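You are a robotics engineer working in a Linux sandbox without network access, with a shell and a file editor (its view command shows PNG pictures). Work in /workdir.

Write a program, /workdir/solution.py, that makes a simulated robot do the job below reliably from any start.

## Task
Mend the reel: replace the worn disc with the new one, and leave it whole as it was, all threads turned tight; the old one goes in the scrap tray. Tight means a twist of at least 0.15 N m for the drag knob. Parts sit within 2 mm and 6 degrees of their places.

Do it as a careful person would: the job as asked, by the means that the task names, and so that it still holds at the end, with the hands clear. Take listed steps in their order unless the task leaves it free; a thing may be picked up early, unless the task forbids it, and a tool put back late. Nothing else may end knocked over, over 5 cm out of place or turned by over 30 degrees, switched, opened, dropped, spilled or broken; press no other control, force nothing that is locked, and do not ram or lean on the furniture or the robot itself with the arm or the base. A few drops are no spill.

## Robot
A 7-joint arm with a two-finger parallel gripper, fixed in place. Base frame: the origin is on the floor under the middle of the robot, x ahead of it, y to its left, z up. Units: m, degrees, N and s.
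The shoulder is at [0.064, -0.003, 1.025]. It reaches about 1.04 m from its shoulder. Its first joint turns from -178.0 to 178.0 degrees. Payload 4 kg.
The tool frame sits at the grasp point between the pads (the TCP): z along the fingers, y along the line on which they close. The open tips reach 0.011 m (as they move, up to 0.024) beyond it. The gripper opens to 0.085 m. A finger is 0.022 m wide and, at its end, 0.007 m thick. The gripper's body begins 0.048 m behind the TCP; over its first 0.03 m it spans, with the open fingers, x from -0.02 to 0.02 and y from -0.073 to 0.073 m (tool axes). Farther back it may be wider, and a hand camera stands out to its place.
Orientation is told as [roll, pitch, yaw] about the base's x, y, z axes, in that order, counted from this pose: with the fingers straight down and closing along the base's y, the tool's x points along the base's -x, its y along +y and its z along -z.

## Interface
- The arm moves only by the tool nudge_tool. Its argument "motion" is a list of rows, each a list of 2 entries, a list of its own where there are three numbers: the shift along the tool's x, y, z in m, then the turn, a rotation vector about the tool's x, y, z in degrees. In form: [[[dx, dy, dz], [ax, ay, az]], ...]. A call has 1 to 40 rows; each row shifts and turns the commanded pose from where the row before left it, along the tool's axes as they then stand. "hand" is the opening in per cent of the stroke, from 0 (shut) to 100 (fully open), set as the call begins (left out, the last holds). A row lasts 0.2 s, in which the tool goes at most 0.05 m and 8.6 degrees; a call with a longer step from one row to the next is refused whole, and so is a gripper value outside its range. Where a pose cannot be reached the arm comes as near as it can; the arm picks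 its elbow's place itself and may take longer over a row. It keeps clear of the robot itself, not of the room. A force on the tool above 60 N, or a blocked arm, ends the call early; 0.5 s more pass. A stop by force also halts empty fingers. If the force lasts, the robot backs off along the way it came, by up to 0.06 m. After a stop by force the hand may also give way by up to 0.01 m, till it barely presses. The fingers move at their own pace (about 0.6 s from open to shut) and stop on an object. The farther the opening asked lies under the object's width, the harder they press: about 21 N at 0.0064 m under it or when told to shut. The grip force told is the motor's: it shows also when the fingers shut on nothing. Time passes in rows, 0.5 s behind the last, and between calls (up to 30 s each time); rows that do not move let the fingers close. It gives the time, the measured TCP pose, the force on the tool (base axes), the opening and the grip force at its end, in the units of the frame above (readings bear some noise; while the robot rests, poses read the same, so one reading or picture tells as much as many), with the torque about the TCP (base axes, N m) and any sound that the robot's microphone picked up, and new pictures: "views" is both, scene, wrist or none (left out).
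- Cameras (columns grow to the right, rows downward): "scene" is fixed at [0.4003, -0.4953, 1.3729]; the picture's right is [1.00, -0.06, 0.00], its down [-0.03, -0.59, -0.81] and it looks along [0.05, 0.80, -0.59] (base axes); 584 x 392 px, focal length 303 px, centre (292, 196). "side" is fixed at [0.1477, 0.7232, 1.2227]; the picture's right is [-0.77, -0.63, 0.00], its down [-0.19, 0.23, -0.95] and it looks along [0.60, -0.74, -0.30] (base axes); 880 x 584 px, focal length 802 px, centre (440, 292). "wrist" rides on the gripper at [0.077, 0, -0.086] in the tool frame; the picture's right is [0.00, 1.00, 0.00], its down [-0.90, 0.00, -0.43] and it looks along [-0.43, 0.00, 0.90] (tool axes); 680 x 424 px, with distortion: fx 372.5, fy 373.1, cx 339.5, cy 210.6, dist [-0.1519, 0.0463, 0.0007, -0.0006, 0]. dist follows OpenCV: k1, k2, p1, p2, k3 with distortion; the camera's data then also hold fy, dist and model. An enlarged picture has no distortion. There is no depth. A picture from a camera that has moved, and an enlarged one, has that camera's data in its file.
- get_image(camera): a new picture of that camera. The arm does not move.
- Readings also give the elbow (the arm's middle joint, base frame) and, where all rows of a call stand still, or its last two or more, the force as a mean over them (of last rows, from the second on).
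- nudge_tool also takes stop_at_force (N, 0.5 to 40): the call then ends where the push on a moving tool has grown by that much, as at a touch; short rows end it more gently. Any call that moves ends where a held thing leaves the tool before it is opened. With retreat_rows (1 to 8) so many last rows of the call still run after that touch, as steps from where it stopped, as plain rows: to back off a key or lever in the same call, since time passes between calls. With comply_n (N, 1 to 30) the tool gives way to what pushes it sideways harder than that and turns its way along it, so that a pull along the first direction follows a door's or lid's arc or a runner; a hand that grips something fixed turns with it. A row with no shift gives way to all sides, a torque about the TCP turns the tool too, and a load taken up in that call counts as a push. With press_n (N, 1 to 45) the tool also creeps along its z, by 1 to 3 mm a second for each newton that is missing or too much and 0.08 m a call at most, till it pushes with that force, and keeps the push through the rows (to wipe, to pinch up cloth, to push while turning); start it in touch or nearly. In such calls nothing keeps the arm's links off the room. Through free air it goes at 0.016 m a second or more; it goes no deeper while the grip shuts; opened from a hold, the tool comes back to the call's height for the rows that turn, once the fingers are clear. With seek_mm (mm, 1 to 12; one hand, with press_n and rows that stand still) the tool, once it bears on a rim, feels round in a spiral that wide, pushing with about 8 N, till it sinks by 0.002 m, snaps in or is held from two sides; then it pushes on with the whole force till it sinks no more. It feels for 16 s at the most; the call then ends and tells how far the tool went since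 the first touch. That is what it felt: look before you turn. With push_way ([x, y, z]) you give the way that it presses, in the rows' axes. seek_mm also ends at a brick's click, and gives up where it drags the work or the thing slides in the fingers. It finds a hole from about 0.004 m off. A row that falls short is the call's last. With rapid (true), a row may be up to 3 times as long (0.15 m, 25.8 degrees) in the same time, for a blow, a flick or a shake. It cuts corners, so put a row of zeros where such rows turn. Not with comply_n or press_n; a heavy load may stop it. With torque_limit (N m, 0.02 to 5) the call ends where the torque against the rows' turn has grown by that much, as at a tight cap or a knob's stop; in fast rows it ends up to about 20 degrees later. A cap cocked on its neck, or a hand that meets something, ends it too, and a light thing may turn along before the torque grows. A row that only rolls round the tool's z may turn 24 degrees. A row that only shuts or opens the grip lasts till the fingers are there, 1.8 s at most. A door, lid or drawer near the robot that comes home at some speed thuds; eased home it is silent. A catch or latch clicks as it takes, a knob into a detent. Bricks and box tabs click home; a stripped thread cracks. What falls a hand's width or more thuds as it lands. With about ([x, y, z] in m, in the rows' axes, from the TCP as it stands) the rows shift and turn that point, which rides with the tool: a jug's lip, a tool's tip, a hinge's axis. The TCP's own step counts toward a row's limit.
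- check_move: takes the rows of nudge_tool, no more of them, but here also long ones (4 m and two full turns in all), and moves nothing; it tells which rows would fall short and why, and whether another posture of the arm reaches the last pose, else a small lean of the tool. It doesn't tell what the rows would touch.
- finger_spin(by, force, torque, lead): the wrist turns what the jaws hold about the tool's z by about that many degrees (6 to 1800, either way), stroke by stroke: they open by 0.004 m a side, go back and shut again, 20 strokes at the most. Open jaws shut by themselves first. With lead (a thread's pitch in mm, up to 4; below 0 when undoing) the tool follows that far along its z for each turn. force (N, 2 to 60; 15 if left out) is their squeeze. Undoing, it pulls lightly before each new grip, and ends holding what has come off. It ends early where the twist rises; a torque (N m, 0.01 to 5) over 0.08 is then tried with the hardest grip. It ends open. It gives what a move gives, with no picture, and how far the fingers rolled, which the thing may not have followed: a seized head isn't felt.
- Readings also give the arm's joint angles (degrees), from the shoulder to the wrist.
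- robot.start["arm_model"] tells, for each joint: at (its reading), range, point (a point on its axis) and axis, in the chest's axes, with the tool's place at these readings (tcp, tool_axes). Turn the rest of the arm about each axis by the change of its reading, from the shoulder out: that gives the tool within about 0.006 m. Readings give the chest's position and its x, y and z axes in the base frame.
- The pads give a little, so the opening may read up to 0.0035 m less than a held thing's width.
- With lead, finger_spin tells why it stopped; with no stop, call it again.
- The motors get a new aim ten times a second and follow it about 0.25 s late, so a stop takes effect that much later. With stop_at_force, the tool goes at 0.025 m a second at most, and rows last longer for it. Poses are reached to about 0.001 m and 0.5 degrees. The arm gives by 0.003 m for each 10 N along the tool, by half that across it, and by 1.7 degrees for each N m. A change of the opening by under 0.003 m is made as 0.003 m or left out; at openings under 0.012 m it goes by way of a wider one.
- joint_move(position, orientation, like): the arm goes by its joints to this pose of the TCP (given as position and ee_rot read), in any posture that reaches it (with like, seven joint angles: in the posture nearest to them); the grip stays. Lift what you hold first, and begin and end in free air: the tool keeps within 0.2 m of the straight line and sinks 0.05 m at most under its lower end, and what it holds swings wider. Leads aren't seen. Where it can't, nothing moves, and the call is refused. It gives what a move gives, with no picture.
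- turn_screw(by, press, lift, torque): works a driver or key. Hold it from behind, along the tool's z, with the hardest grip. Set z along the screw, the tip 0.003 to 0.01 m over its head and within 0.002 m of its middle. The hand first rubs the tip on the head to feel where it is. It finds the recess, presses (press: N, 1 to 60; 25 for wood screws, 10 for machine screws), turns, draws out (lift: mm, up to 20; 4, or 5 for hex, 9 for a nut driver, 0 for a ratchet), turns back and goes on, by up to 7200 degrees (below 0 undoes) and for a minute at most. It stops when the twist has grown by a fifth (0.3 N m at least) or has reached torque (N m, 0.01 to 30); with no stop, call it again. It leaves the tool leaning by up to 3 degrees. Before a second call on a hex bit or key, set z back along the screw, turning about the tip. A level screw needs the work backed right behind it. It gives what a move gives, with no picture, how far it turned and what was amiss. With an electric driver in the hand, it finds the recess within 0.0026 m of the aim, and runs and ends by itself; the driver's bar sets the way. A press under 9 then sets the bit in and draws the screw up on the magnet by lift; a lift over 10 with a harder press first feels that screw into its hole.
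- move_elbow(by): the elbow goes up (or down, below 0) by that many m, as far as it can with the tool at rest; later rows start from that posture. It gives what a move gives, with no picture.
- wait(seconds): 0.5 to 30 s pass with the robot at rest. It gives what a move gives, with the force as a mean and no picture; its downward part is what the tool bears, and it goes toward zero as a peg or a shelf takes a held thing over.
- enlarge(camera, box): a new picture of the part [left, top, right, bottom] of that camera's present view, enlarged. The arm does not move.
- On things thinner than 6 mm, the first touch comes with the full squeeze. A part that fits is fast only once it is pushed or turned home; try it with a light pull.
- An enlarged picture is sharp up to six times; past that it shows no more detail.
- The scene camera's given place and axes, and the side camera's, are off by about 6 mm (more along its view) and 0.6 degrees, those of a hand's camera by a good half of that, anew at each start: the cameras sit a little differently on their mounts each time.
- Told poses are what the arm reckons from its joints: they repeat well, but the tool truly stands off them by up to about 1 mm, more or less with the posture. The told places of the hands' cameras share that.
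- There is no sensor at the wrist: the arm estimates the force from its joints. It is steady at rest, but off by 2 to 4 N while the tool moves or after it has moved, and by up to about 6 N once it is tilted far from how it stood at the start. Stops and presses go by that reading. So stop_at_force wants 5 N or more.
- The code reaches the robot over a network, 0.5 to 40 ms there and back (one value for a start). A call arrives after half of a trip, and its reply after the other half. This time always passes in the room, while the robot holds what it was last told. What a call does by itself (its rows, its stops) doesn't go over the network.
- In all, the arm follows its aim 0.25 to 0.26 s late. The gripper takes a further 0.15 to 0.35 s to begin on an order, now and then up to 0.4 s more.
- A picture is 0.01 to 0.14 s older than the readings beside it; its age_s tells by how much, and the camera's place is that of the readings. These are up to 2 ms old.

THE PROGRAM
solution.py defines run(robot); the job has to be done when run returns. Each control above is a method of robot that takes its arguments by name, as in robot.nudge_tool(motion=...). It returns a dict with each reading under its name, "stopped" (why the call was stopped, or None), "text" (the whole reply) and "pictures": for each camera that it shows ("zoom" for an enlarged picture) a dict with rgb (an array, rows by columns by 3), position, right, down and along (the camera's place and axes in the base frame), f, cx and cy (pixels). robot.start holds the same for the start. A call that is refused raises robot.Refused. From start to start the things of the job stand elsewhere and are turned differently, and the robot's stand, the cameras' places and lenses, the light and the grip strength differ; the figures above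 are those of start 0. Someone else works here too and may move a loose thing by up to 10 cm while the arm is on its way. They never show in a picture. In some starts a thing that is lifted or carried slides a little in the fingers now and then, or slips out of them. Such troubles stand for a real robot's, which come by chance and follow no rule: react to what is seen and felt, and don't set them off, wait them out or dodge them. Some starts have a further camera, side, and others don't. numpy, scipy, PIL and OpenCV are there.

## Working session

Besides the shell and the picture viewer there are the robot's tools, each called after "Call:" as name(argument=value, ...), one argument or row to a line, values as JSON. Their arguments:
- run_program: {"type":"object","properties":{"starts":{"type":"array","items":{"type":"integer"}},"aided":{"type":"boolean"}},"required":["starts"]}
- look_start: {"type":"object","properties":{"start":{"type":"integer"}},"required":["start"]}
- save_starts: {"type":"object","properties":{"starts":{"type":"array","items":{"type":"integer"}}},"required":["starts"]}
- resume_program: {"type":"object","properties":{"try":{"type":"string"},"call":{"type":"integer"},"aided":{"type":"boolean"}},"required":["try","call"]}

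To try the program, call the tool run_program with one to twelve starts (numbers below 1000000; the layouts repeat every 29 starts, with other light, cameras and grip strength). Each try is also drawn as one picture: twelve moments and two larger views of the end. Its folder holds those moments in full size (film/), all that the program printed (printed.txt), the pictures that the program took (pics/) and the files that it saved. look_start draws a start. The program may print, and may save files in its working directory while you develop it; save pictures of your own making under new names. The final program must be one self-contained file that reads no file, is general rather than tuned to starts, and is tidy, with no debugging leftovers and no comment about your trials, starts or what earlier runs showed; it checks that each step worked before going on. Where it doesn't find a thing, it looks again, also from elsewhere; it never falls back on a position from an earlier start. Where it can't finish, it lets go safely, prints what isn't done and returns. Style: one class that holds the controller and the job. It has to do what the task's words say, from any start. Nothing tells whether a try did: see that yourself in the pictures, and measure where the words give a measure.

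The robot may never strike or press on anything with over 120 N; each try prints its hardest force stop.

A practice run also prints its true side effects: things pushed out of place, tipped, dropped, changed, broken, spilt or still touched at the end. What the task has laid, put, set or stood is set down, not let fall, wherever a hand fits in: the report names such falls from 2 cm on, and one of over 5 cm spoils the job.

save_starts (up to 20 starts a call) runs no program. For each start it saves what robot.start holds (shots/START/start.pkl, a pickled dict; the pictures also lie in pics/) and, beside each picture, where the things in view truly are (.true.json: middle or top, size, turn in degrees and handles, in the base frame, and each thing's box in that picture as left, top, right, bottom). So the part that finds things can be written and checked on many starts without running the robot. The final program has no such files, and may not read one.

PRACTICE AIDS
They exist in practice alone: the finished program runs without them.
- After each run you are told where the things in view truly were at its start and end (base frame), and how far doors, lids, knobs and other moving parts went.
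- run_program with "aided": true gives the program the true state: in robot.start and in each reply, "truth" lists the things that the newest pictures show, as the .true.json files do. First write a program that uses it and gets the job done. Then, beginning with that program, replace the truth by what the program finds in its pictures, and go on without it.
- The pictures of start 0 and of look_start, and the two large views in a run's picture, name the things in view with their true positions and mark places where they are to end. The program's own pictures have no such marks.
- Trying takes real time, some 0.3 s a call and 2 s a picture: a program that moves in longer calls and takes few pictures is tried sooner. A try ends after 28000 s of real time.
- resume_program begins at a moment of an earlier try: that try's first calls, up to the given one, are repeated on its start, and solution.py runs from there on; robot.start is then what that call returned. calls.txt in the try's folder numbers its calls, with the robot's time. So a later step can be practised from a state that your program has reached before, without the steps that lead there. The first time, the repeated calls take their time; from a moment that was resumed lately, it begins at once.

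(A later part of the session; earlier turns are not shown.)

```bash
cd /workdir; ls dev runs; wc dev/part1.py dev/part2.py; cat dev/part1.py
```

```text
dev:
build.sh
col.py
common.py
drop.py
ed.py
geo.py
lg.py
me.py
np_opts.py
part1.py
part1_v11.py
part1_v12.py
part2.py
part2_v11.py
part2_v12.py
ref.pkl
slips.py
t1.py
t10.py
t11.py
t12.py
t13.py
t14.py
t15.py
t16.py
t17.py
t18.py
t19.py
t2.py
t20.py
t21.py
t3.py
t4.py
t5.py
t6.py
t7.py
t8.py
t9.py
tail.py
toss.py
vision.py

runs:
003_start1
004_start1
005_start1
006_start1
007_start1
008_start0
008_start2
008_start3
009_start10
009_start11
009_start12
009_start13
009_start4
009_start5
009_start6
009_start7
009_start8
009_start9
010_start14
011_start15
011_start16
011_start17
011_start18
011_start19
011_start20
011_start21
011_start22
011_start23
011_start24
011_start25
011_start26
012_start27
012_start28
012_start29
012_start30
012_start31
012_start32
012_start33
012_start34
012_start35
012_start36
013_start0
013_start1
013_start2
013_start3
013_start4
013_start5
013_start6
013_start7
014_start40
014_start41
014_start42
014_start43
014_start44
014_start45
014_start46
014_start47
014_start48
014_start49
014_start50
014_start51
015_start10
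015_start11
015_start12
015_start13
015_start14
015_start15
015_start8
015_start9
  479  3489 25344 dev/part1.py
  696  3962 36330 dev/part2.py
 1175  7451 61674 total
"""Replace the worn drag disc of a fly reel, by sight of the wrist camera and by touch."""
from contextlib import suppress
from functools import lru_cache
from itertools import chain, product
from types import SimpleNamespace as Record

import cv2
import numpy as np
from scipy.optimize import least_squares
from scipy.spatial.transform import Rotation

UP = np.array([0.0, 0.0, 1.0])
FLAT = np.array([1.0, 1.0, 0.0])
ACROSS = np.array([0.0, 1.0, 0.0])  # the line on which the fingers close, in the tool frame
DOWN = np.diag([-1.0, 1.0, -1.0])   # the tool's axes with the fingers down, at yaw 0
STILL = [[0, 0, 0], [0, 0, 0]]
STROKE = 0.085
TIP_REACH = 0.024                   # from the TCP to the fingertips, at the openings used here
LEAN_LIMITS = (-30, 50)             # of the hand at the bench, its camera beneath and above
SPINDLE_TOP = 0.116                 # over the bench
TIGHT = 0.28                        # N m on the drag knob
SURE = 0.65                         # the score it takes to believe a sighting from afar
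CLEAR, FAIR, FAINT = 0.5, 0.42, 0.3  # scores of a clear close sighting, a likely one and one worth a second look
LOOKOUTS = [(0.62, 0.02), (0.6, 0.3), (0.6, -0.25), (0.42, 0.15), (0.42, -0.15), (0.5, 0.5), (0.5, -0.5)]
GRIP_BOX = [180, 140, 500, 340]     # the part of the wrist picture that shows a held thing
COLOURS = ("mat", "red", "cork", "brass", "steel", "black", "brown")
RANDOM = np.random.default_rng(0)

# The round parts, in mm about their own axis with the foot at height 0.
#   solids: cylinders (radius, from, to)     rings: circles that show as edges (radius, height)
#   faces: (colour, radius, height)          seat: the foot's height over the bench, on the reel
#   width: what the fingers grip             tip: the fingertips' height over the foot
#   rim: a flat part's thickness at its rim  smooth: the share of the rings that are true circles, where one is toothed
DISC = dict(solids=[(36, 0, 4), (11, 4, 17.5)], seat=36, width=21.8, tip=5.5, rim=4,
            rings=[(5.35, 16.5), (6.35, 17.5), (10.3, 17.5), (11, 16.8), (35.4, 4), (36, 3.3), (36, 0.6), (5.8, 0.4)])
SHAPES = {
    "drag knob": dict(
        solids=[(17.3, 0, 15.5), (16, 15, 18)], rings=[(10.05, 18), (10.05, 18), (16, 17.4), (17.3, 1), (3.7, 0)],
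        faces=[("brass", 6, 18), ("black", 13, 18), ("black", 17.3, 8), ("black", 11, 0), ("black", 1.5, 0)],
        seat=104, width=34, tip=2),
    "drag collar": dict(
        solids=[(14, 0, 12)], rings=[(3.35, 11), (4.35, 12), (13.3, 12), (14, 11.3), (14, 0.7), (3.9, 0.5)],
        faces=[("red", 9, 12), ("red", 14, 6), ("red", 9, 0)],
        seat=92, width=27.5, tip=1),
    "line spool": dict(
        solids=[(52, 30, 33), (17, 33, 45), (52, 0, 3), (46, 3, 30)],
        rings=[(5.35, 44), (6.35, 45), (16.3, 45), (17, 44.3), (51.7, 33), (52, 32.5), (52, 1), (16, 0)],
        faces=[("brass", 11, 45), ("brass", 20, 33), ("brass", 47, 33), ("brass", 30, 0), ("brass", 45, 0),
               ("brass", 46, 17)],
        seat=48, width=33.5, tip=34.5, rim=33),
    "ratchet plate": dict(
        solids=[(41, 0, 4), (17, 4, 16)], rings=[(11.35, 15), (12.35, 16), (16.3, 16), (17, 15.3), (40.5, 3), (11.5, 1)],
        faces=[("steel", 14.5, 16), ("steel", 24, 4), ("steel", 35, 4), ("steel", 18, 0), ("steel", 33, 0)],
        seat=40, width=33.5, tip=5, rim=4, smooth=0.8),
    "worn disc": dict(DISC, faces=[("brass", 8.5, 17.5), ("brown", 20, 4), ("brown", 31, 4), ("brown", 25, 0)]),
    "new disc": dict(DISC, faces=[("brass", 8.5, 17.5), ("cork", 20, 4), ("cork", 31, 4), ("cork", 25, 0)]),
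    "whole reel": dict(
        solids=[(52, 31, 33), (17, 33, 74)], rings=[(51.7, 33), (52, 32.5), (10.2, 74), (16.5, 73)],
        faces=[("brass", 6, 74), ("black", 13.5, 74), ("brass", 24, 33), ("brass", 47, 33)],
        seat=48, width=34, tip=58),
}
PARTS = {name: Record(name=name, solids=np.array(shape["solids"]) / 1e3,
                      radius=max(solid[0] for solid in shape["solids"]) / 1e3,
                      height=max(solid[2] for solid in shape["solids"]) / 1e3,
                      **{key: shape.get(key, 0) / 1e3 for key in ("seat", "width", "tip", "rim")})
         for name, shape in SHAPES.items()}
KNOB, COLLAR, SPOOL, PLATE, WORN_DISC, NEW_DISC, REEL = PARTS.values()
# The reel's block, brackets, clamps and foot, the foot toward +x: (x from, x to, |y| from, |y| to, top).
REEL_BOXES = np.array([(-75, 75, -85, 85, 30), (-14, 14, 85, 108, 10), (-16, 16, 56, 80, 48), (56, 74, -36, 36, 70)]) / 1e3
TRAY_HALF, TRAY_FLOOR, TRAY_RIM = np.array([0.065, 0.06]), 0.004, 0.022


# ---------------------------------------------------------------- geometry

def unit(v):
    return v / np.maximum(np.linalg.norm(v, axis=-1, keepdims=True), 1e-9)


def angle_between(a, b):
    return np.degrees(np.arccos(np.clip(a @ b, -1, 1)))


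def gap(a, b):
    """The level distance between points."""
    return np.linalg.norm((a - b)[..., :2], axis=-1)


def azimuth(v):
    return np.degrees(np.arctan2(v[1], v[0]))


def wrap(degrees):
    return (degrees + 180) % 360 - 180


def turn(axis, degrees):
    return Rotation.from_rotvec(np.multiply.outer(degrees, axis), degrees=True).as_matrix()


def swing(axis):
    """The shortest turn that takes UP to axis."""
    return turn(unit(np.cross(UP, axis) + [1e-7, 0, 0]), angle_between(UP, axis))


def attitude(yaw, up=UP):
    """Tool axes with the fingers pointing against up."""
    return swing(up) @ turn(UP, yaw) @ DOWN


def pose_vector(position, axes):
    """A tool pose as position, yaw and lean, in which form poses blend well."""
    lean = swing(-axes[:, 2])
    level = lean.T @ axes @ DOWN
    return np.r_[position, azimuth(level[:, 0]), Rotation.from_matrix(lean).as_rotvec(degrees=True)[:2]]


def pose_axes(vector):
    return Rotation.from_rotvec([*vector[4:], 0], degrees=True).as_matrix() @ attitude(vector[3])


def circle(radius, height, count):
    angle = (np.arange(count) + 0.5) * 2 * np.pi / count
    return np.stack([radius * np.cos(angle), radius * np.sin(angle), np.full(count, height)], 1)


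def best_of(*sightings):
    return max(sightings, key=lambda sighting: sighting.score)


def middle_of(part, pose):
    return pose.foot + pose.axis * part.height / 2


def overhang(part, axes):
    """How far the part reaches under its middle, for each direction of its axis."""
    return np.max([r * gap(axes, 0) - (z - part.height / 2) * axes[..., 2] for r, *ends in part.solids for z in ends], 0)


def outline(part, pose):
    """Points on the ends of the part's solids."""
    rings = [circle(r * share, z, 24) for r, *ends in part.solids for z in ends for share in (0.2, 0.6, 1)]
    return pose.foot + np.concatenate(rings) @ swing(pose.axis).T


def cylinders(part, pose):
    """The part's solids at a pose as (middle, radius, half height); the spool's include its two handles."""
    solids = [((low + high) / 2 * UP, r, (high - low) / 2) for r, low, high in part.solids]
    if part is SPOOL and hasattr(pose, "heading"):
        solids += [(turn(UP, pose.heading) @ [x, 0, 0.0435], 0.0065, 0.0105) for x in (-0.041, 0.041)]
    elif part is SPOOL:
        solids.append((0.0435 * UP, 0.048, 0.0105))
    return [(pose.foot + swing(pose.axis) @ middle, r, half) for middle, r, half in solids]


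def tip_reach(opening):
    """From the TCP to the fingertips, which swing on their links."""
    return np.sqrt(0.0571 ** 2 - (opening / 2 - 0.005) ** 2) - 0.0328


@lru_cache(maxsize=None)
def hand_pieces(opening):
    """Points (tool frame) that fill the hand's convex pieces: fingers, links, body, camera and wrist."""
    y, tip = opening / 2, tip_reach(opening)
    finger = [(0.011, y, tip), (0.011, y + 0.008, tip), (0.012, y + 0.022, tip - 0.042), (0.012, y, tip - 0.042)]
    link = [(0.02, y + 0.002, tip - 0.04), (0.014, y + 0.033, tip - 0.046), (0.014, 0.052 + y / 2, -0.07),
            (0.02, 0.008, -0.07)]
    pieces = [[(a * x, b * y, z) for x, y, z in piece for a in (-1, 1)] for piece in (finger, link) for b in (-1, 1)]
    body = [(-0.02, 0.02, -0.048), (0.02, 0.02, -0.048), (-0.06, 0.045, -0.1), (0.04, 0.045, -0.08)]
    camera = [(0.04, 0.04, -0.076), (0.11, 0.04, -0.076), (0.11, 0.04, -0.12)]
    wrist = [(-0.04, 0.04, -0.12), (0.04, 0.04, -0.12), (-0.04, 0.04, -0.2), (0.04, 0.04, -0.2)]
    pieces += [[(x, b * y, z) for x, y, z in piece for b in (-1, 1)] for piece in (body, camera, wrist)]
    return [np.unique([np.add(np.multiply(a, 1 - t), np.multiply(b, t)).round(4)
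                       for a in piece for b in piece for t in (0.2, 0.4)], axis=0) for piece in pieces]


# ---------------------------------------------------------------- pictures

def log_colour(rgb):
    return np.log(cv2.GaussianBlur(rgb.astype(np.float32), (0, 0), 1.0) + 8)


def mat_colour(rgb):
    level = log_colour(rgb).reshape(-1, 3)
    greenness = level[:, 1] - level[:, [0, 2]].max(1)
    return np.median(level[greenness >= min(0.05, np.percentile(greenness, 80))], 0)


def colour_maps(rgb, mat):
    """One 0/1 map for each of COLOURS. Hues are taken against the mat's, which cancels the cast."""
    level = log_colour(rgb) - mat
    warm, cool, light = level[..., 0] - level[..., 1], level[..., 2] - level[..., 1], level[..., 1]
    grey = (warm > 0.08) & (warm < 0.42) & (cool > 0.08)
    glare = (rgb[..., 0] > 235) | (light > 0.45) & (warm > 0.1)
    maps = dict(mat=(warm < 0.09) & (cool > -0.12) & (cool < 0.15),
                red=(warm > 0.75) & (cool > -0.1) | (warm > 0.45) & (cool > 0.02) & (light > -0.3),
                cork=(warm > 0.33) & (warm < 0.75) & (cool > -0.36) & (cool < 0.0),
                brass=(warm > 0.1) & (warm < 0.75) & (cool < -0.05) | glare,
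                steel=grey, black=grey & (light < -0.1),
                brown=(warm > 0.22) & (warm < 0.55) & (cool > 0.0) & (cool < 0.3) & (light < 0.1))
    return np.stack([maps[colour] for colour in COLOURS])


def edge_field(rgb):
    """Edge directions as doubled-angle vectors, about 1 long on a clear edge of either sign."""
    level = cv2.GaussianBlur(np.log(rgb + 15), (0, 0), 1.0)
    dx, dy = cv2.Sobel(level, -1, 1, 0) / 8, cv2.Sobel(level, -1, 0, 1) / 8
    xx, yy, xy = (dx * dx).sum(2), (dy * dy).sum(2), (dx * dy).sum(2)
    norm = 0.7 * (xx + yy) + 0.6 * cv2.GaussianBlur(xx + yy, (0, 0), 3) + 0.001
    return np.dstack([(xx - yy) / norm, 2 * xy / norm])


def camera_of(picture, mount):
    """A picture's camera, corrected by its mount's error: a shift and a turn in its own axes."""
    axes = np.array([picture["right"], picture["down"], picture["along"]]).T
    return Record(origin=picture["position"] + axes @ mount[:3],
                  axes=axes @ Rotation.from_rotvec(mount[3:]).as_matrix(),
                  focal=np.array([picture["f"], picture.get("fy", picture["f"])]),
                  centre=np.array([picture["cx"], picture["cy"]]),
                  distortion=np.array(picture.get("dist", np.zeros(5))))


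def view_of(picture, mount, mat):
    """A picture's camera with its colour maps and its edges at four scales, what is in front left out."""
    view = camera_of(picture, mount)
    hidden = np.zeros(picture["rgb"].shape[:2], np.uint8)
    for piece in picture["in front"]:
        ahead = (piece - view.origin) @ view.axes[:, 2] > 0.03
        cv2.fillConvexPoly(hidden, cv2.convexHull(project(view, piece[ahead]).astype(np.int32)), 1)
    view.picture, view.shown, view.edges = picture, hidden == 0, []
    view.colours = colour_maps(picture["rgb"], mat) & view.shown
    rgb, shown = picture["rgb"].astype(np.float32), view.shown.astype(np.float32)
    for _ in range(4):
        view.edges.append(edge_field(rgb) * (shown > 0.8)[..., None])
        rgb, shown = cv2.pyrDown(rgb), cv2.pyrDown(shown)
    return view


def project(view, points):
    """Pixels (column, row) of points in the base frame."""
    local = ((points - view.origin) @ view.axes).astype(np.float32)
    depth = np.maximum(local[..., 2], 0.01)
    x, y = local[..., 0] / depth, local[..., 1] / depth
    k1, k2, p1, p2, k3 = view.distortion.tolist()
    r = x * x + y * y
    gain = 1 + r * (k1 + r * (k2 + r * k3))
    x, y = x * gain + 2 * p1 * x * y + p2 * (r + 2 * x * x), y * gain + p1 * (r + 2 * y * y) + 2 * p2 * x * y
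    return (np.stack([x, y], -1) * view.focal + view.centre).astype(np.float32)


def on_plane(view, pixels, height):
    """The points at that height which the pixels show."""
    flat = ((pixels - view.centre) / view.focal).reshape(-1, 1, 2)
    flat = cv2.undistortPoints(flat, np.eye(3), view.distortion)[:, 0]
    rays = np.c_[flat, np.ones(len(flat))] @ view.axes.T
    return view.origin + rays * ((height - view.origin[2]) / np.minimum(rays[:, 2], -0.01))[:, None]


def lookup(maps, pixels, *which):
    """The entries of 0/1 maps at the pixels; 0 outside."""
    rows, columns = maps.shape[-2:]
    x, y = np.rint(pixels[..., 0]).astype(int), np.rint(pixels[..., 1]).astype(int)
    inside = (x >= 0) & (x < columns) & (y >= 0) & (y < rows)
    return inside & maps[(*which, np.clip(y, 0, rows - 1), np.clip(x, 0, columns - 1))]


def edge_at(view, points, tangents, blur):
    """How well the picture's edges run along the tangents, judged at a coarseness of blur metres."""
    pixels = project(view, points)
    along = project(view, points + 0.0005 * tangents) - pixels
    distance = np.linalg.norm(points[:, 0] - view.origin, axis=1).mean()
    level = int(np.clip(np.round(np.log2(blur / distance * view.focal[0])), 0, len(view.edges) - 1))
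    field = cv2.remap(view.edges[level], pixels / 2 ** level, None, cv2.INTER_LINEAR)
    x, y = along[..., 0], along[..., 1]
    return (field[..., 0] * (y * y - x * x) - field[..., 1] * 2 * x * y) / (x * x + y * y + 1e-9)


def colour_weight(share):
    return np.clip(1.5 * share - 0.1, 0.1, 1)


def seed_pixels(view, colours, size, near, within, height):
    """The pixels round near where a thing of that size and these colours could have its middle."""
    own = view.colours[sorted(set(colours))].any(0).astype(np.float32)
    width = int(size / np.linalg.norm(view.origin - [*near[:2], height]) * view.focal[0]) + 1
    pixels = np.argwhere(cv2.blur(own, (width, width)) > 0.35)[:, ::-1]
    return pixels[gap(on_plane(view, pixels, height), near) < within] if len(pixels) else pixels


def climb(score, best, spread, rounds=8):
    """The peak of score near best, by drawing samples ever closer round the best ones so far."""
    shape = np.eye(len(best))
    for _ in range(rounds):
        noise = np.r_[np.zeros((1, len(best))), RANDOM.normal(size=(160, len(best)))] @ shape
        scores = score(best + noise * spread)
        elite = noise[np.argsort(-scores)[:16]]
        best = best + elite[0] * spread
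        shape = 0.35 * shape + 0.65 * np.linalg.cholesky(np.cov(elite.T) + 1e-6 * np.eye(len(best))).T
    return best, float(scores.max())


# ---------------------------------------------------------------- finding round parts

def in_sight(solids, points, eyes):
    """For each eye, which of the points no solid hides."""
    rays = eyes[:, None] - points
    clear = np.ones(rays.shape[:2], bool)
    nearest = -(points * rays)[..., :2].sum(-1) / (rays[..., :2] ** 2).sum(-1)
    for radius, low, high in solids:
        ends = np.sort([(z - points[:, 2]) / (rays[..., 2] + 1e-9) for z in (low + 1.2, high - 1.2)], 0)
        first, last = np.maximum(ends[0], 0), ends[1]
        passing = points + np.clip(nearest, first, last)[..., None] * rays
        clear &= (first >= last) | (np.linalg.norm(passing[..., :2], axis=-1) > radius - 0.7)
    return clear


@lru_cache(maxsize=None)
def template(name, distance):
    """A part's edge and face points, and their weights for an eye in its x-z plane at each elevation."""
    shape, solids = SHAPES[name], SHAPES[name]["solids"]
    rings = np.concatenate([circle(r, z, 32) for r, z in shape["rings"]])
    walls = [(0, side * r, z) for r, low, high in solids for side in (-1, 1) for z in np.arange(low + 1, high, 1.5)]
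    points, tangents = np.r_[rings, walls], np.r_[unit(np.cross(UP, rings)), [UP] * len(walls)]
    faces = np.concatenate([circle(r, z, 12) for _, r, z in shape["faces"]])
    elevation = np.radians(np.linspace(-89, 89, 90))[:, None]
    sine, cosine = np.abs(np.sin(elevation)), np.cos(elevation)
    sights = np.c_[cosine, 0 * elevation, np.sin(elevation)]

    def on_wall(p):
        return np.any([(np.abs(np.hypot(p[:, 0], p[:, 1]) - r) < 0.5) & (p[:, 2] > low) & (p[:, 2] < high)
                       for r, low, high in solids], 0)

    edge_weight = in_sight(solids, points, distance * sights) * (1 - (sights @ tangents.T) ** 2)
    edge_weight *= np.where(on_wall(points), 1, np.minimum(1, 3 * sine ** 2))
    face_weight = in_sight(solids, faces, distance * sights) * np.where(
        on_wall(faces), 2 * np.maximum(sights @ unit(faces * FLAT).T, 0) ** 2, sine ** 2)
    # An aspect that shows a small area or few edges is matched by chance more easily, and counts less.
    area = np.pi * max(solids)[0] ** 2 * sine + cosine * sum(2 * r * (high - low) for r, low, high in solids)
    count = edge_weight.sum(1, keepdims=True)
    worth = np.minimum(1, 1.05 * (area / area.max()) ** 0.33 * (count / count.max()) ** 0.1) / shape.get("smooth", 1)
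    return Record(points=points / 1e3, tangents=tangents, edge_weight=edge_weight * worth / count, faces=faces / 1e3,
                  face_weight=face_weight / (face_weight.sum(1, keepdims=True) + 1e-9),
                  colours=np.repeat([COLOURS.index(face[0]) for face in shape["faces"]], 12))


def likeness(views, part, feet, axes, blur=None):
    """How well the part shows in the views at each pose: by colour, and with blur by its edges too."""
    total = 0
    for view in views:
        sight = view.origin - feet
        model = template(part.name, 30 * int(np.linalg.norm(sight, axis=1).mean() / 0.03 + 1))
        across = unit(np.cross(axes, sight))
        frames = np.stack([np.cross(across, axes), across, axes], 1)
        elevation = np.degrees(np.arcsin(np.clip((unit(sight) * axes).sum(1), -1, 1)))
        row = np.clip((elevation + 90) // 2, 0, 89).astype(int)
        pixels = project(view, feet[:, None] + model.faces @ frames)
        score = (lookup(view.colours, pixels, model.colours) * model.face_weight[row]).sum(1)
        if blur:
            edges = edge_at(view, feet[:, None] + model.points @ frames, model.tangents @ frames, blur)
            score = (edges * model.edge_weight[row]).sum(1) * colour_weight(score)
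        total = total + score
    return total / len(views)


def refine(views, part, foot, axis, shift, rise=0.0, lean=0.0):
    """The part's best pose within about shift (level), rise (toward the eye) and lean (rad)."""
    basis = np.r_[np.eye(3)[:2], [unit(views[0].origin - foot - axis * part.height)]]

    def poses(steps):
        axes = unit(axis + steps[:, 3:] @ swing(axis).T[:2])
        return foot + steps[:, :3] @ basis + (axis - axes) * part.height, axes

    step, spread, blur = np.zeros(5), np.array([shift, shift, rise, lean, lean]), 1
    while blur > 0.0002:
        blur = max(spread[0] / 2.5, 0.0002)
        step, score = climb(lambda steps: likeness(views, part, *poses(steps), blur), step, spread)
        spread = spread * [0.4, 0.4, 0.6, 0.6, 0.6]
    feet, axes = poses(step[None])
    return Record(foot=feet[0], axis=axes[0], score=score)


def search(views, part, near, within, low, high, lying=None):
    """The part's likeliest pose round near, its lowest point between the heights low and high.

    It stands upright, unless lying(middles, lowest heights) tells where it might lie in any attitude."""
    view, half = views[0], part.height / 2
    colours = [COLOURS.index(face[0]) for face in SHAPES[part.name]["faces"]]
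    pixels = seed_pixels(view, colours, 1.3 * part.radius, near, within + (high - low) / 2, (low + high) / 2 + half)
    nothing = Record(foot=np.array([*near[:2], low]), axis=UP, score=0.0)
    if not len(pixels):
        return nothing
    rising, leaning = float(high > low or bool(lying)), float(bool(lying))
    count = int(8000 + 12000 * rising + 130000 * leaning)
    pixels = pixels[RANDOM.integers(len(pixels), size=count)] + RANDOM.uniform(-0.5, 0.5, (count, 2))
    axes = unit(UP * RANDOM.choice([1e-3, 1e-3, 1.5, 20], (count, 1)) + RANDOM.normal(size=(count, 3)) * leaning)
    middles = on_plane(view, pixels, RANDOM.uniform(low, high, count) + overhang(part, axes))

    def allowed():
        lowest = middles[:, 2] - overhang(part, axes)
        inside = (gap(middles, near) < within) & (lowest > low - 0.004) & (lowest < high + 0.004)
        return inside & lying(middles, lowest) if lying else inside

    def scores(blur):
        return np.concatenate([likeness(views, part, middles[i:i + 4000] - axes[i:i + 4000] * half,
                                        axes[i:i + 4000], blur) for i in range(0, len(axes), 4000)])

    keep = np.flatnonzero(allowed())[:60000]
    if not len(keep):
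        return nothing
    middles, axes = middles[keep], axes[keep]
    keep = np.argsort(-scores(None) - RANDOM.uniform(0, 0.2, len(keep)))[:count // (8 if lying else 3)]
    middles, axes, step = middles[keep], axes[keep], part.radius / 10 + 0.001
    for survivors in (400, 150, 60, 24):
        order = np.argsort(-scores(step) * allowed())
        cells = np.floor(np.c_[middles / (2 * step), axes / 0.3][order])
        keep = order[np.sort(np.unique(cells, axis=0, return_index=True)[1])[:survivors]]
        best = middles[keep[0]] - axes[keep[0]] * half, axes[keep[0]]
        step *= 0.7
        middles, axes = np.repeat(middles[keep], 16, 0), np.repeat(axes[keep], 16, 0)
        noise = RANDOM.normal(size=(3, len(axes), 3)) * step * (np.arange(len(axes)) % 16 > 0)[:, None]
        middles = middles + noise[0] * FLAT + unit(view.origin - middles) * noise[1, :, :1] * 2 * rising
        axes = unit(axes + noise[2] / part.radius * leaning)
    return refine(views, part, *best, min(2 * step, within / 2), 0.003 * rising, 0.08 * leaning)


# ---------------------------------------------------------------- finding things with a direction

def figure(lines, faces):
    """A model from straight edges (start, end) and coloured points (colour, x, y, z), all in mm."""
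    lines = np.array(lines, float)
    return Record(points=np.concatenate([np.linspace(a, b, 2 + int(np.linalg.norm(b - a) / 8)) for a, b in lines]) / 1e3,
                  tangents=np.concatenate([[unit(b - a)] * (2 + int(np.linalg.norm(b - a) / 8)) for a, b in lines]),
                  faces=np.array([face[1:] for face in faces]) / 1e3,
                  colours=np.array([COLOURS.index(face[0]) for face in faces]))


TRAY = figure([((s * 64, -45, 21), (s * 64, 45, 21)) for s in (-1, 1)]
              + [((-50, s * 59, 21), (50, s * 59, 21)) for s in (-1, 1)],
              [("steel", x, y, 4) for x in (-45, 0, 45) for y in (-42, 0, 42) if x or y]
              + [("mat", x, y, 0) for x in (-90, 0, 90) for y in (-85, 0, 85) if not (x and y) and (x or y)])
HANDLES = figure([(a + [s * 41, 0, 0], b + [s * 41, 0, 0]) for s in (-1, 1)
                  for a, b in zip(circle(6.1, 53.5, 12), np.roll(circle(6.1, 53.5, 12), 1, 0))],
                 [("steel", s * 41 + x, y, 53.5) for s in (-1, 1) for x, y, _ in circle(3, 0, 4)])
REEL_FOOT = figure([((68, -30, 70), (68, 30, 70)), ((72, -30, 60), (72, 30, 60))]
                   + [((-60, s * 85, 28), (60, s * 85, 28)) for s in (-1, 1)],
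                   [("steel", 70, y, 68) for y in (-25, 0, 25)] + [("steel", 8, y, 46) for y in (-74, 74)])


def figure_likeness(view, model, places, turns, blur):
    """How well the model shows at each place, under each of the turn matrices."""
    frames = turns.transpose(0, 2, 1)
    edges = edge_at(view, places[:, None] + model.points @ frames, model.tangents @ frames, blur).mean(1)
    pixels = project(view, places[:, None] + model.faces @ frames)
    return edges * colour_weight(lookup(view.colours, pixels, model.colours).mean(1))


def heading_of(views, model, foot, axis=UP):
    """By how many degrees the model is turned about the axis through foot."""
    angles = np.arange(-180.0, 180.0)
    turns = swing(axis) @ turn(UP, angles)
    scores = sum(figure_likeness(view, model, np.tile(foot, (360, 1)), turns, blur)
                 for view in views for blur in (0.0005, 0.0015))
    return angles[scores.argmax()]


def search_tray(view, near, within, bench):
    pixels = seed_pixels(view, [COLOURS.index("steel")], 0.1, near, within, bench)
    if not len(pixels):
        return Record(middle=near, heading=0.0, score=0.0)

    def score(rows, blur):
        return figure_likeness(view, TRAY, np.c_[rows[:, :2], np.full(len(rows), bench)], turn(UP, rows[:, 2]), blur)

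    rows = np.c_[on_plane(view, pixels[RANDOM.integers(len(pixels), size=20000)], bench)[:, :2],
                 RANDOM.uniform(-90, 90, 20000)]
    peaks = [climb(lambda r: score(r, 0.003), row + [0, 0, quarter], np.array([0.006, 0.006, 5]), 4)[0]
             for row in rows[np.argsort(-score(rows, 0.006))[:8]] for quarter in (0, 90)]
    best, peak = max((climb(lambda r: score(r, 0.001), row, np.array([0.003, 0.003, 2]), 5) for row in peaks),
                     key=lambda found: found[1])
    return Record(middle=np.array([*best[:2], bench]), heading=best[2], score=peak)
```

```bash
cd /workdir; sed -n 1,420p dev/part2.py
```

```text
class ReelMender:
    """The arm's controller and the job. A step that fails raises RuntimeError and is begun anew."""

    def __init__(self, robot):
        self.robot = robot
        self.setbacks = (RuntimeError, robot.Refused)
        arm = robot.start["arm_model"]
        joints = np.array(arm["point"])
        self.shoulder = np.add(robot.start["chest position"], [*joints[0, :2], joints[1, 2]])
        self.arm_length = np.linalg.norm(joints[[3, 5]] - joints[[1, 3]], axis=1).sum() - 0.008
        self.hand_length = np.linalg.norm(arm["tcp"] - joints[5])
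        self.mount = np.zeros(6)    # the error of the wrist camera's mount
        self.mat = None             # the mat's colour
        self.base = None            # where the spindle's axis meets the bench
        self.reel_heading = 0.0
        self.spool_heading = 0.0
        self.floor = None           # maps of the bench round the reel
        self.tray = None
        self.places = {}            # name -> where that part was last known to be
        self.held = None            # the part in the hand, with its pose in the tool frame
        self.failed = []            # the grasps that have failed since the last good one
        self.read(robot.start)

    # ------------------------------------------------------------ moving

    def read(self, reply):
        self.tcp = np.array(reply["position"])
        self.axes = Rotation.from_euler("xyz", reply["ee_rot"], degrees=True).as_matrix() @ DOWN
        self.opening, self.joints = reply["opening"], reply["joint angles"]
        self.stopped = reply["stopped"] or ""
        if self.held and (self.opening < self.held.width - 0.003 or "left the tool" in self.stopped):
            raise RuntimeError(f"the {self.forget_held().name} slipped from the fingers")

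    def nudge(self, rows, opening=None, **options):
        if opening is not None:
            options["hand"] = float(np.clip(100 * opening / STROKE, 0, 100))
        for first in range(0, len(rows), 40):
            self.read(self.robot.nudge_tool(motion=rows[first:first + 40], **options))
            if self.stopped:
                break

    def shift(self, vector, step=0.01, **options):
        """Move straight by a vector in the base frame, without turning."""
        count = int(np.linalg.norm(vector) / step) + 1
        self.nudge([[(vector @ self.axes / count).tolist(), [0, 0, 0]]] * count, **options)

    def course(self, position, axes):
        """The tool's pose vector now and at a goal, turning the way that the last joint allows."""
        now, goal = pose_vector(self.tcp, self.axes), pose_vector(position, axes)
        goal[3] = now[3] + wrap(goal[3] - now[3] + self.joints[6]) - self.joints[6]
        return now, goal

    def follow(self, way, step=0.032, **options):
        """Go through the pose vectors; without a force stop, the tool has to arrive."""
        poses = [way[0]]
        for a, b in zip(way, way[1:]):
            turning = abs(b[3] - a[3]) + np.linalg.norm(b[4:] - a[4:])
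            count = int(np.ceil(max(np.linalg.norm(b[:3] - a[:3]) / step, turning / 8)))
            poses += list(np.linspace(a, b, count + 1)[1:])
        rows = [[((b - a)[:3] @ pose_axes(a)).tolist(),
                 Rotation.from_matrix(pose_axes(a).T @ pose_axes(b)).as_rotvec(degrees=True).tolist()]
                for a, b in zip(poses, poses[1:])]
        self.nudge(rows or [STILL], **options)
        if "stop_at_force" not in options and np.linalg.norm(self.tcp - way[-1][:3]) > 0.004:
            raise RuntimeError("the arm did not get where it should")

    def move(self, position, axes, **options):
        self.follow(self.course(position, axes), **options)

    def travel(self, position, axes, opening=None):
        """Go to a pose, no higher than it takes to pass over everything on the way."""
        now, goal = self.course(position, axes)
        length = gap(now[:3], goal[:3])
        turning = abs(goal[3] - now[3]) + np.linalg.norm(goal[4:] - now[4:])
        way = np.linspace(now, goal, int(max(length / 0.02, turning / 7.9)) + 2)
        points = self.hand_points(max(self.opening, opening or 0))
        needed = [pose[2] + 0.012 - self.headroom(pose[:3], pose_axes(pose), points) for pose in way]
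        needed = np.r_[np.maximum(needed, min(now[2], goal[2])), now[2], goal[2]]
        along = np.linspace(0, length, len(way))
        way[:, 2] = (needed - 1.2 * np.abs(along[:, None] - np.r_[along, 0, length])).max(1)
        self.follow([now, *way, goal], opening=opening)

    def reaches(self, position, axes):
        """Whether the arm reaches this pose, and can draw back from it along the fingers."""
        wrists = position - np.outer([self.hand_length, self.hand_length + 0.06], axes[:, 2]) - self.shoulder
        return np.linalg.norm(wrists, axis=1).max() < self.arm_length and gap(wrists, np.zeros(3)).min() > 0.25

    def facing(self, point):
        """The yaw that has the camera on the far side of the hand."""
        return azimuth(self.shoulder - point)

    def leanings(self, point):
        """Directions for the hand's back, from upright to leaning ever more toward the robot."""
        inward = unit((self.shoulder - point) * FLAT)
        return [UP * np.cos(lean) + inward * np.sin(lean) for lean in np.radians(np.arange(0, 45, 2))]

    def stance(self, position, yaw):
        for up in self.leanings(position):
            if self.reaches(position, attitude(yaw, up)):
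                return attitude(yaw, up)
        raise RuntimeError("a place is out of reach")

    # ------------------------------------------------------------ what stands where

    def hand_points(self, opening):
        """Points (tool frame) of the hand and of what it holds."""
        points = np.concatenate(hand_pieces(round(min(opening, STROKE), 3)))
        return np.r_[points, self.held.points] if self.held else points

    def skyline(self, points, but=None, margin=0.006):
        """The height of what stands under each point, leaving out one part."""
        local = (points - self.base) @ turn(UP, self.reel_heading)
        radius = gap(points, self.base)
        tops = [(radius < 0.005 + margin) * SPINDLE_TOP, (radius < 0.058) * WORN_DISC.seat,
                (np.abs(radius - 0.055) < 0.003 + margin) * SPOOL.seat]
        x, y = local[..., 0], np.abs(local[..., 1])
        tops += [((x > x0 - margin) & (x < x1 + margin) & (y > y0 - margin) & (y < y1 + margin)) * top
                 for x0, x1, y0, y1, top in REEL_BOXES]
        if self.tray:
            outside = (np.abs((points - self.tray.middle) @ turn(UP, self.tray.heading))[..., :2] - TRAY_HALF).max(-1)
            tops += [(outside < 0) * TRAY_FLOOR, (np.abs(outside + 0.003) < 0.003 + margin) * TRAY_RIM]
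        for name, pose in self.places.items():
            if PARTS[name] is but or self.held and PARTS[name] is self.held.part:
                continue
            slant = np.linalg.norm(pose.axis[:2])
            for middle, r, half in cylinders(PARTS[name], pose):
                top = middle[2] + half * abs(pose.axis[2]) + r * slant - self.base[2]
                tops.append((gap(points, middle) < r + half * slant + margin) * top)
        return self.base[2] + np.max(tops, 0)

    def headroom(self, position, axes, points, **options):
        points = position + points @ axes.T
        return (points[:, 2] - self.skyline(points, **options)).min()

    def map_floor(self, views):
        """Map how far each place round the reel is from anything but mat, and what is strange there."""
        cells = self.base + np.dstack([*np.mgrid[-100:101, -100:101] * 0.005, np.zeros((201, 201))])
        free, shown = np.zeros((2, 201, 201), bool)
        for view in views:
            ahead = unit(cells - view.origin) @ view.axes[:, 2] > 0.6
            free |= ahead & lookup(view.colours, project(view, cells), COLOURS.index("mat"))
            shown |= ahead & lookup(view.shown, project(view, cells))
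        free = cv2.medianBlur(free.astype(np.uint8), 5)
        known = self.skyline(cells, margin=0.025) > self.base[2]
        self.floor = Record(cells=cells, room=0.005 * cv2.distanceTransform(free, cv2.DIST_L2, 5),
                            strange=shown & (free == 0) & ~known)

    def crowding(self, position, axes, points):
        """The share of the hand that would be over strange things, which may be tall."""
        cells = (position + points @ axes.T - self.base)[:, 1::-1] / 0.005 + 100
        return lookup(self.floor.strange, cells).mean()

    def on_spindle(self, pose):
        return gap(pose.foot, self.base) < 0.008 and pose.foot[2] < self.base[2] + SPINDLE_TOP and pose.axis[2] > 0.8

    def seated(self, part, pose):
        return self.on_spindle(pose) and abs(pose.foot[2] - self.base[2] - part.seat) < 0.005

    def standing(self, pose):
        return pose.axis[2] > 0.999 and pose.foot[2] < self.base[2] + TRAY_FLOOR + 0.001

    def in_tray(self, part, pose):
        local = (middle_of(part, pose) - self.tray.middle) @ turn(UP, self.tray.heading)
        return (np.abs(local[:2]) < TRAY_HALF - 0.032).all() and local[2] < TRAY_RIM

    # ------------------------------------------------------------ looking

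    def picture(self, box=None):
        reply = self.robot.enlarge(camera="wrist", box=box) if box else self.robot.get_image(camera="wrist")
        picture = dict(next(iter(reply["pictures"].values())))
        front = hand_pieces(round(min(self.opening, STROKE), 3))[:4]
        front = front + [self.held.points] if self.held and not box else front
        picture["in front"] = [self.tcp + piece @ self.axes.T for piece in front]
        return picture

    def see(self, box=None):
        picture = self.picture(box)
        if self.mat is None:
            self.mat = mat_colour(picture["rgb"])
        return view_of(picture, self.mount, self.mat)

    def look_at(self, point, height, yaw=180):
        position = point + UP * height
        self.travel(position, self.stance(position, yaw), STROKE)
        return self.see()

    def overview(self, x, y):
        position = np.array([x, y, self.shoulder[2] + 0.135])
        axes = attitude(180, self.leanings(position)[11])
        if self.base is None:
            self.move(position, axes, opening=STROKE)
        else:
            self.travel(position, axes, STROKE)
        return self.see()

    def look_round(self, point):
        """Views for a search: over the point first, then from higher up, then of the whole bench."""
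        point = np.array([*point[:2], self.base[2]])
        for height, yaw in ((0.175, 180), (0.3, 180), (0.3, 110), (0.25, 250)):
            with suppress(*self.setbacks):
                yield self.look_at(point, height, yaw)
        for x, y in LOOKOUTS:
            with suppress(*self.setbacks):
                yield self.overview(x, y)

    def spot_on_spindle(self, views, part):
        heights = np.arange(part.seat - 0.004, SPINDLE_TOP, 0.0003)
        feet = self.base + np.outer(heights, UP)
        foot = feet[likeness(views, part, feet, np.tile(UP, (len(feet), 1)), 0.0005).argmax()]
        close = refine(views, part, foot, UP, 0.0004)
        return Record(foot=foot, axis=UP, score=close.score * (gap(close.foot, foot) < 0.0025))

    def spot_on_bench(self, views, part):
        rough = search(views, part, self.base, 1.0, self.base[2], self.base[2])
        under = rough.foot + np.r_[circle(part.radius - 0.004, 0, 24), circle(0.005, 0, 4)]
        support = self.skyline(under, but=part, margin=0).max()
        pose = refine(views, part, np.array([*rough.foot[:2], support]), UP, 0.002)
        pose.score *= self.standing(pose)
        return pose

    def spot_upright(self, views, part):
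        return best_of(self.spot_on_spindle(views, part), self.spot_on_bench(views, part))

    def spot_lying(self, views, part, near, within, high, but_not=()):
        """The part in any attitude, borne by the bench or by what stands on it, and away from some spots."""
        def lying(middles, lowest):
            under, beside = (self.skyline(middles, but=part, margin=margin) for margin in (0.003, 0.7 * part.radius))
            fresh = np.all([gap(middles, spot) > 0.02 for spot in but_not], 0)
            return fresh & (middles[:, 2] > under) & (lowest < beside + 0.008) & (gap(middles, self.shoulder) > 0.3)

        return search(views, part, near, within, self.base[2], high, lying)

    def sunken(self, part, pose):
        """Whether the part would be inside something else at that pose."""
        points = outline(part, pose)
        return (self.skyline(points, but=part, margin=-0.004) - points[:, 2]).max() > 0.008

    def examine(self, part, middle):
        """The pose of a part that may lie anyhow near a point, from close views all round."""
        views = []
        for yaw in (180, 120, 240):
            with suppress(*self.setbacks):
                views.append(self.look_at(middle, 0.1 + part.radius / 2, yaw))
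        if not views:
            return Record(score=0.0)
        lying = best_of(*(self.spot_lying(views[i:] + views[:i], part, middle, 0.04, middle[2] + 0.03)
                          for i in range(len(views))))
        flipped = refine(views, part, [*middle_of(part, lying)[:2], self.base[2] + part.height], -UP, 0.003)
        level = best_of(self.spot_upright(views, part), flipped)
        lying.score -= 0.15 * self.sunken(part, lying)
        return self.with_heading(part, level if level.score > 0.9 * lying.score else lying, views)

    def with_heading(self, part, pose, views):
        if part is SPOOL:
            pose.heading = heading_of(views, HANDLES, pose.foot, pose.axis)
        return pose

    def sightings(self, part):
        """Close sightings of whatever might be the part, beginning where it was last known to be."""
        examined = []
        for view in self.look_round(self.places[part.name].foot):
            upright = self.spot_upright([view], part)
            close = np.linalg.norm(view.origin - upright.foot) < 0.33
            if close and upright.score > (CLEAR if self.on_spindle(upright) else SURE):
                yield self.with_heading(part, upright, [view])
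            rough = best_of(self.spot_lying([view], part, self.base, 1.0, self.base[2], examined),
                            self.spot_lying([view], part, self.base, 0.13, self.base[2] + SPINDLE_TOP, examined))
            rough = upright if upright.score > CLEAR else rough
            if rough.score > FAINT:
                examined.append(middle_of(part, rough))
                yield self.examine(part, examined[-1])

    def find(self, part):
        """The first clear sighting of a part, or else the best of all."""
        pose = Record(score=0.0)
        for sighting in self.sightings(part):
            pose = best_of(pose, sighting)
            if pose.score > CLEAR:
                break
        if pose.score < FAIR:
            raise RuntimeError(f"the {part.name} is nowhere to be seen")
        if part is not KNOB and self.seated(part, pose):
            pose.foot, pose.axis = self.base + UP * part.seat, UP
        self.places[part.name] = pose
        return pose

    def find_tray(self, views):
        for view in views:
            tray = search_tray(view, self.base, 1.0, self.base[2])
            if tray.score > SURE:
                self.tray = tray
                return
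        raise RuntimeError("the scrap tray is nowhere to be seen")

    # ------------------------------------------------------------ the survey

    def survey(self):
        """Find the reel, calibrate the camera on its knob, and map what stands round it."""
        self.base, far = None, []
        self.read(self.robot.joint_move(position=[0.5, 0.05, self.shoulder[2] + 0.125], orientation=[0, 0, 180],
                                        like=[0, 30, 0, 70, 0, 80, 0]))
        for x, y in LOOKOUTS:
            far.append(self.overview(x, y))
            reel = search(far[-1:], REEL, self.tcp, 0.7, self.shoulder[2] - 0.4, self.shoulder[2] - 0.1)
            if reel.score > SURE:
                break
        else:
            raise RuntimeError("the reel is nowhere to be seen")
        self.stack_at(reel.foot - UP * REEL.seat)
        far.append(self.overview(self.base[0] - 0.12, self.base[1] + 0.1))
        close = self.calibrate()
        far, close = ([view_of(view.picture, self.mount, self.mat) for view in views] for views in (far, close))
        self.reel_heading = heading_of(close, REEL_FOOT, self.base)
        self.spool_heading = heading_of(close, HANDLES, self.places[SPOOL.name].foot)
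        self.find_tray(chain(far, self.look_round(self.base)))
        self.places[NEW_DISC.name] = best_of(*(self.spot_on_bench([view], NEW_DISC) for view in far))
        if self.places[NEW_DISC.name].score < SURE:
            self.find(NEW_DISC)
        self.map_floor(far + close)

    def stack_at(self, base):
        self.base = base
        for part in (KNOB, COLLAR, SPOOL, PLATE, WORN_DISC):
            self.places[part.name] = Record(foot=base + UP * part.seat, axis=UP)

    def calibrate(self):
        """Fit the camera's mount and the knob's place to views from all round and to one touch."""
        rise = UP * (KNOB.seat + KNOB.height)
        views, sightings = [], []

        def solve(touched):
            def misfit(x):
                cameras = [camera_of(view.picture, x[:6]) for view in views]
                error = np.array([(x[6:] - camera.origin) @ camera.axes for camera in cameras]) - sightings
                rays = unit(np.array(sightings))
                error -= 0.9 * rays * (error * rays).sum(1, keepdims=True)
                return np.r_[error.ravel() / 0.0003, x[:3] / 0.004, x[3:6] / 0.008, (x[8] - np.array(touched)) / 0.0001]

            fit = least_squares(misfit, np.r_[self.mount, self.base + rise], loss="soft_l1", x_scale=0.001)
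            self.mount = fit.x[:6]
            self.stack_at(fit.x[6:] - rise)

        for yaw, x, y, height in ((180, -0.02, 0, 0.1), (180, 0, 0, 0.045), (90, 0, 0, 0.045), (90, -0.04, 0.04, 0.09),
                                  (180, -0.03, -0.05, 0.07), (270, -0.03, -0.04, 0.09), (270, 0, 0, 0.045)):
            view = self.look_at(self.base + rise + [x, y, 0], height, yaw)
            foot = self.base + UP * KNOB.seat
            knob = search([view], KNOB, foot, 0.025, foot[2] - 0.02, foot[2] + 0.02)
            if knob.score > CLEAR:
                views.append(view)
                sightings.append((knob.foot + UP * KNOB.height - view.origin) @ view.axes)
                solve([])
        if len(views) < 5:
            raise RuntimeError("the drag knob does not show clearly")
        solve([self.touch_knob()])
        return views

    def touch_knob(self):
        """The height of the knob's top, felt with the shut fingers."""
        self.travel(self.base + UP * (KNOB.seat + KNOB.height + TIP_REACH + 0.018), attitude(180), 0)
        self.shift(-0.03 * UP, 0.002, stop_at_force=6)
        felt, top = bool(self.stopped), self.tcp[2] - TIP_REACH
        self.shift(0.02 * UP)
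        if not felt:
            raise RuntimeError("the fingers did not meet the drag knob")
        return top

    # ------------------------------------------------------------ taking and setting down

    def held_pose(self):
        return Record(foot=self.tcp + self.axes @ self.held.foot, axis=self.axes @ self.held.axis)

    def note_held(self, part, pose, width):
        self.held = Record(part=part, width=width, foot=(pose.foot - self.tcp) @ self.axes, axis=pose.axis @ self.axes)
        self.held.points = outline(part, self.held)

    def forget_held(self):
        part = self.held.part
        self.places[part.name], self.held = self.held_pose(), None
        return part

    def check_held(self):
        """See how the held part sits in the fingers now, as it may have slid."""
        view, part, known = self.see(GRIP_BOX), self.held.part, self.held_pose()
        view.colours[:] = True
        pose = refine([view], part, known.foot, known.axis, 0.0015)
        for lean in (0, 0, 0.1, 0.1):
            slid = refine([view], part, pose.foot, pose.axis, 0.003, 0.004, lean)
            pose = slid if slid.score > 1.1 * pose.score else pose
        if pose.score < FAINT:
            raise RuntimeError(f"the {part.name} does not sit well in the fingers")
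        self.note_held(part, pose, part.width)

    def side_grasps(self, part, pose):
        """Grasps of the part's round side or hub; the more they slant, the less upright it can be set down."""
        first = self.facing(pose.foot) if pose.axis[2] > 0.999 else azimuth(pose.axis)
        yaws = pose.heading + np.array([0, 180]) if part is SPOOL else first + np.arange(0, 360, 15)
        slants = [0, 6, 12, *range(20, 41 if part.rim else 181, 10)]
        for yaw, slant in product(yaws, {*slants, *(-slant for slant in slants)}):
            axes, sine = attitude(yaw, pose.axis) @ turn(ACROSS, slant), abs(np.sin(np.radians(slant)))
            height = min(part.tip + 0.011 * sine, part.height if part.rim else part.height / 2)
            tip = pose.foot + pose.axis * (height if abs(slant) < 90 else part.height - height)
            if angle_between(-axes[:, 2], UP) < 45:
                yield Record(position=tip + axes[:, 2] * (0.006 * sine ** 2 - TIP_REACH), axes=axes, pose=pose,
                             entry=-0.055 * axes[:, 2], width=part.width, opening=part.width + 0.014,
                             cost=abs(slant - np.clip(slant, *LEAN_LIMITS)) + 0.6 * abs(slant))

    def rim_grasps(self, part, pose):
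        """Grasps of a flat part's rim by its faces, to turn it over. Taken at a slant, it tips into line."""
        upper = pose.axis * np.sign(pose.axis[2])
        for angle, slant, depth, side in product(range(0, 360, 10), (0, 12, 24, 34), (0.014, 0.0115, 0.009), (1, -1)):
            outward = swing(pose.axis) @ turn(UP, angle)[:, 0]
            sine, cosine = np.sin(np.radians(slant)), np.cos(np.radians(slant))
            along, across = -outward * cosine - upper * sine, upper * cosine - outward * sine
            play = 0.007 * (1 - slant / 34)
            opening = (part.rim + depth * sine) / cosine + play + 0.007
            corner = pose.foot + (pose.axis - upper) * part.rim / 2 + outward * part.radius
            position = corner + along * (depth - tip_reach(opening)) + across * (opening / 2 - play)
            axis = across * np.sign(pose.axis[2])
```

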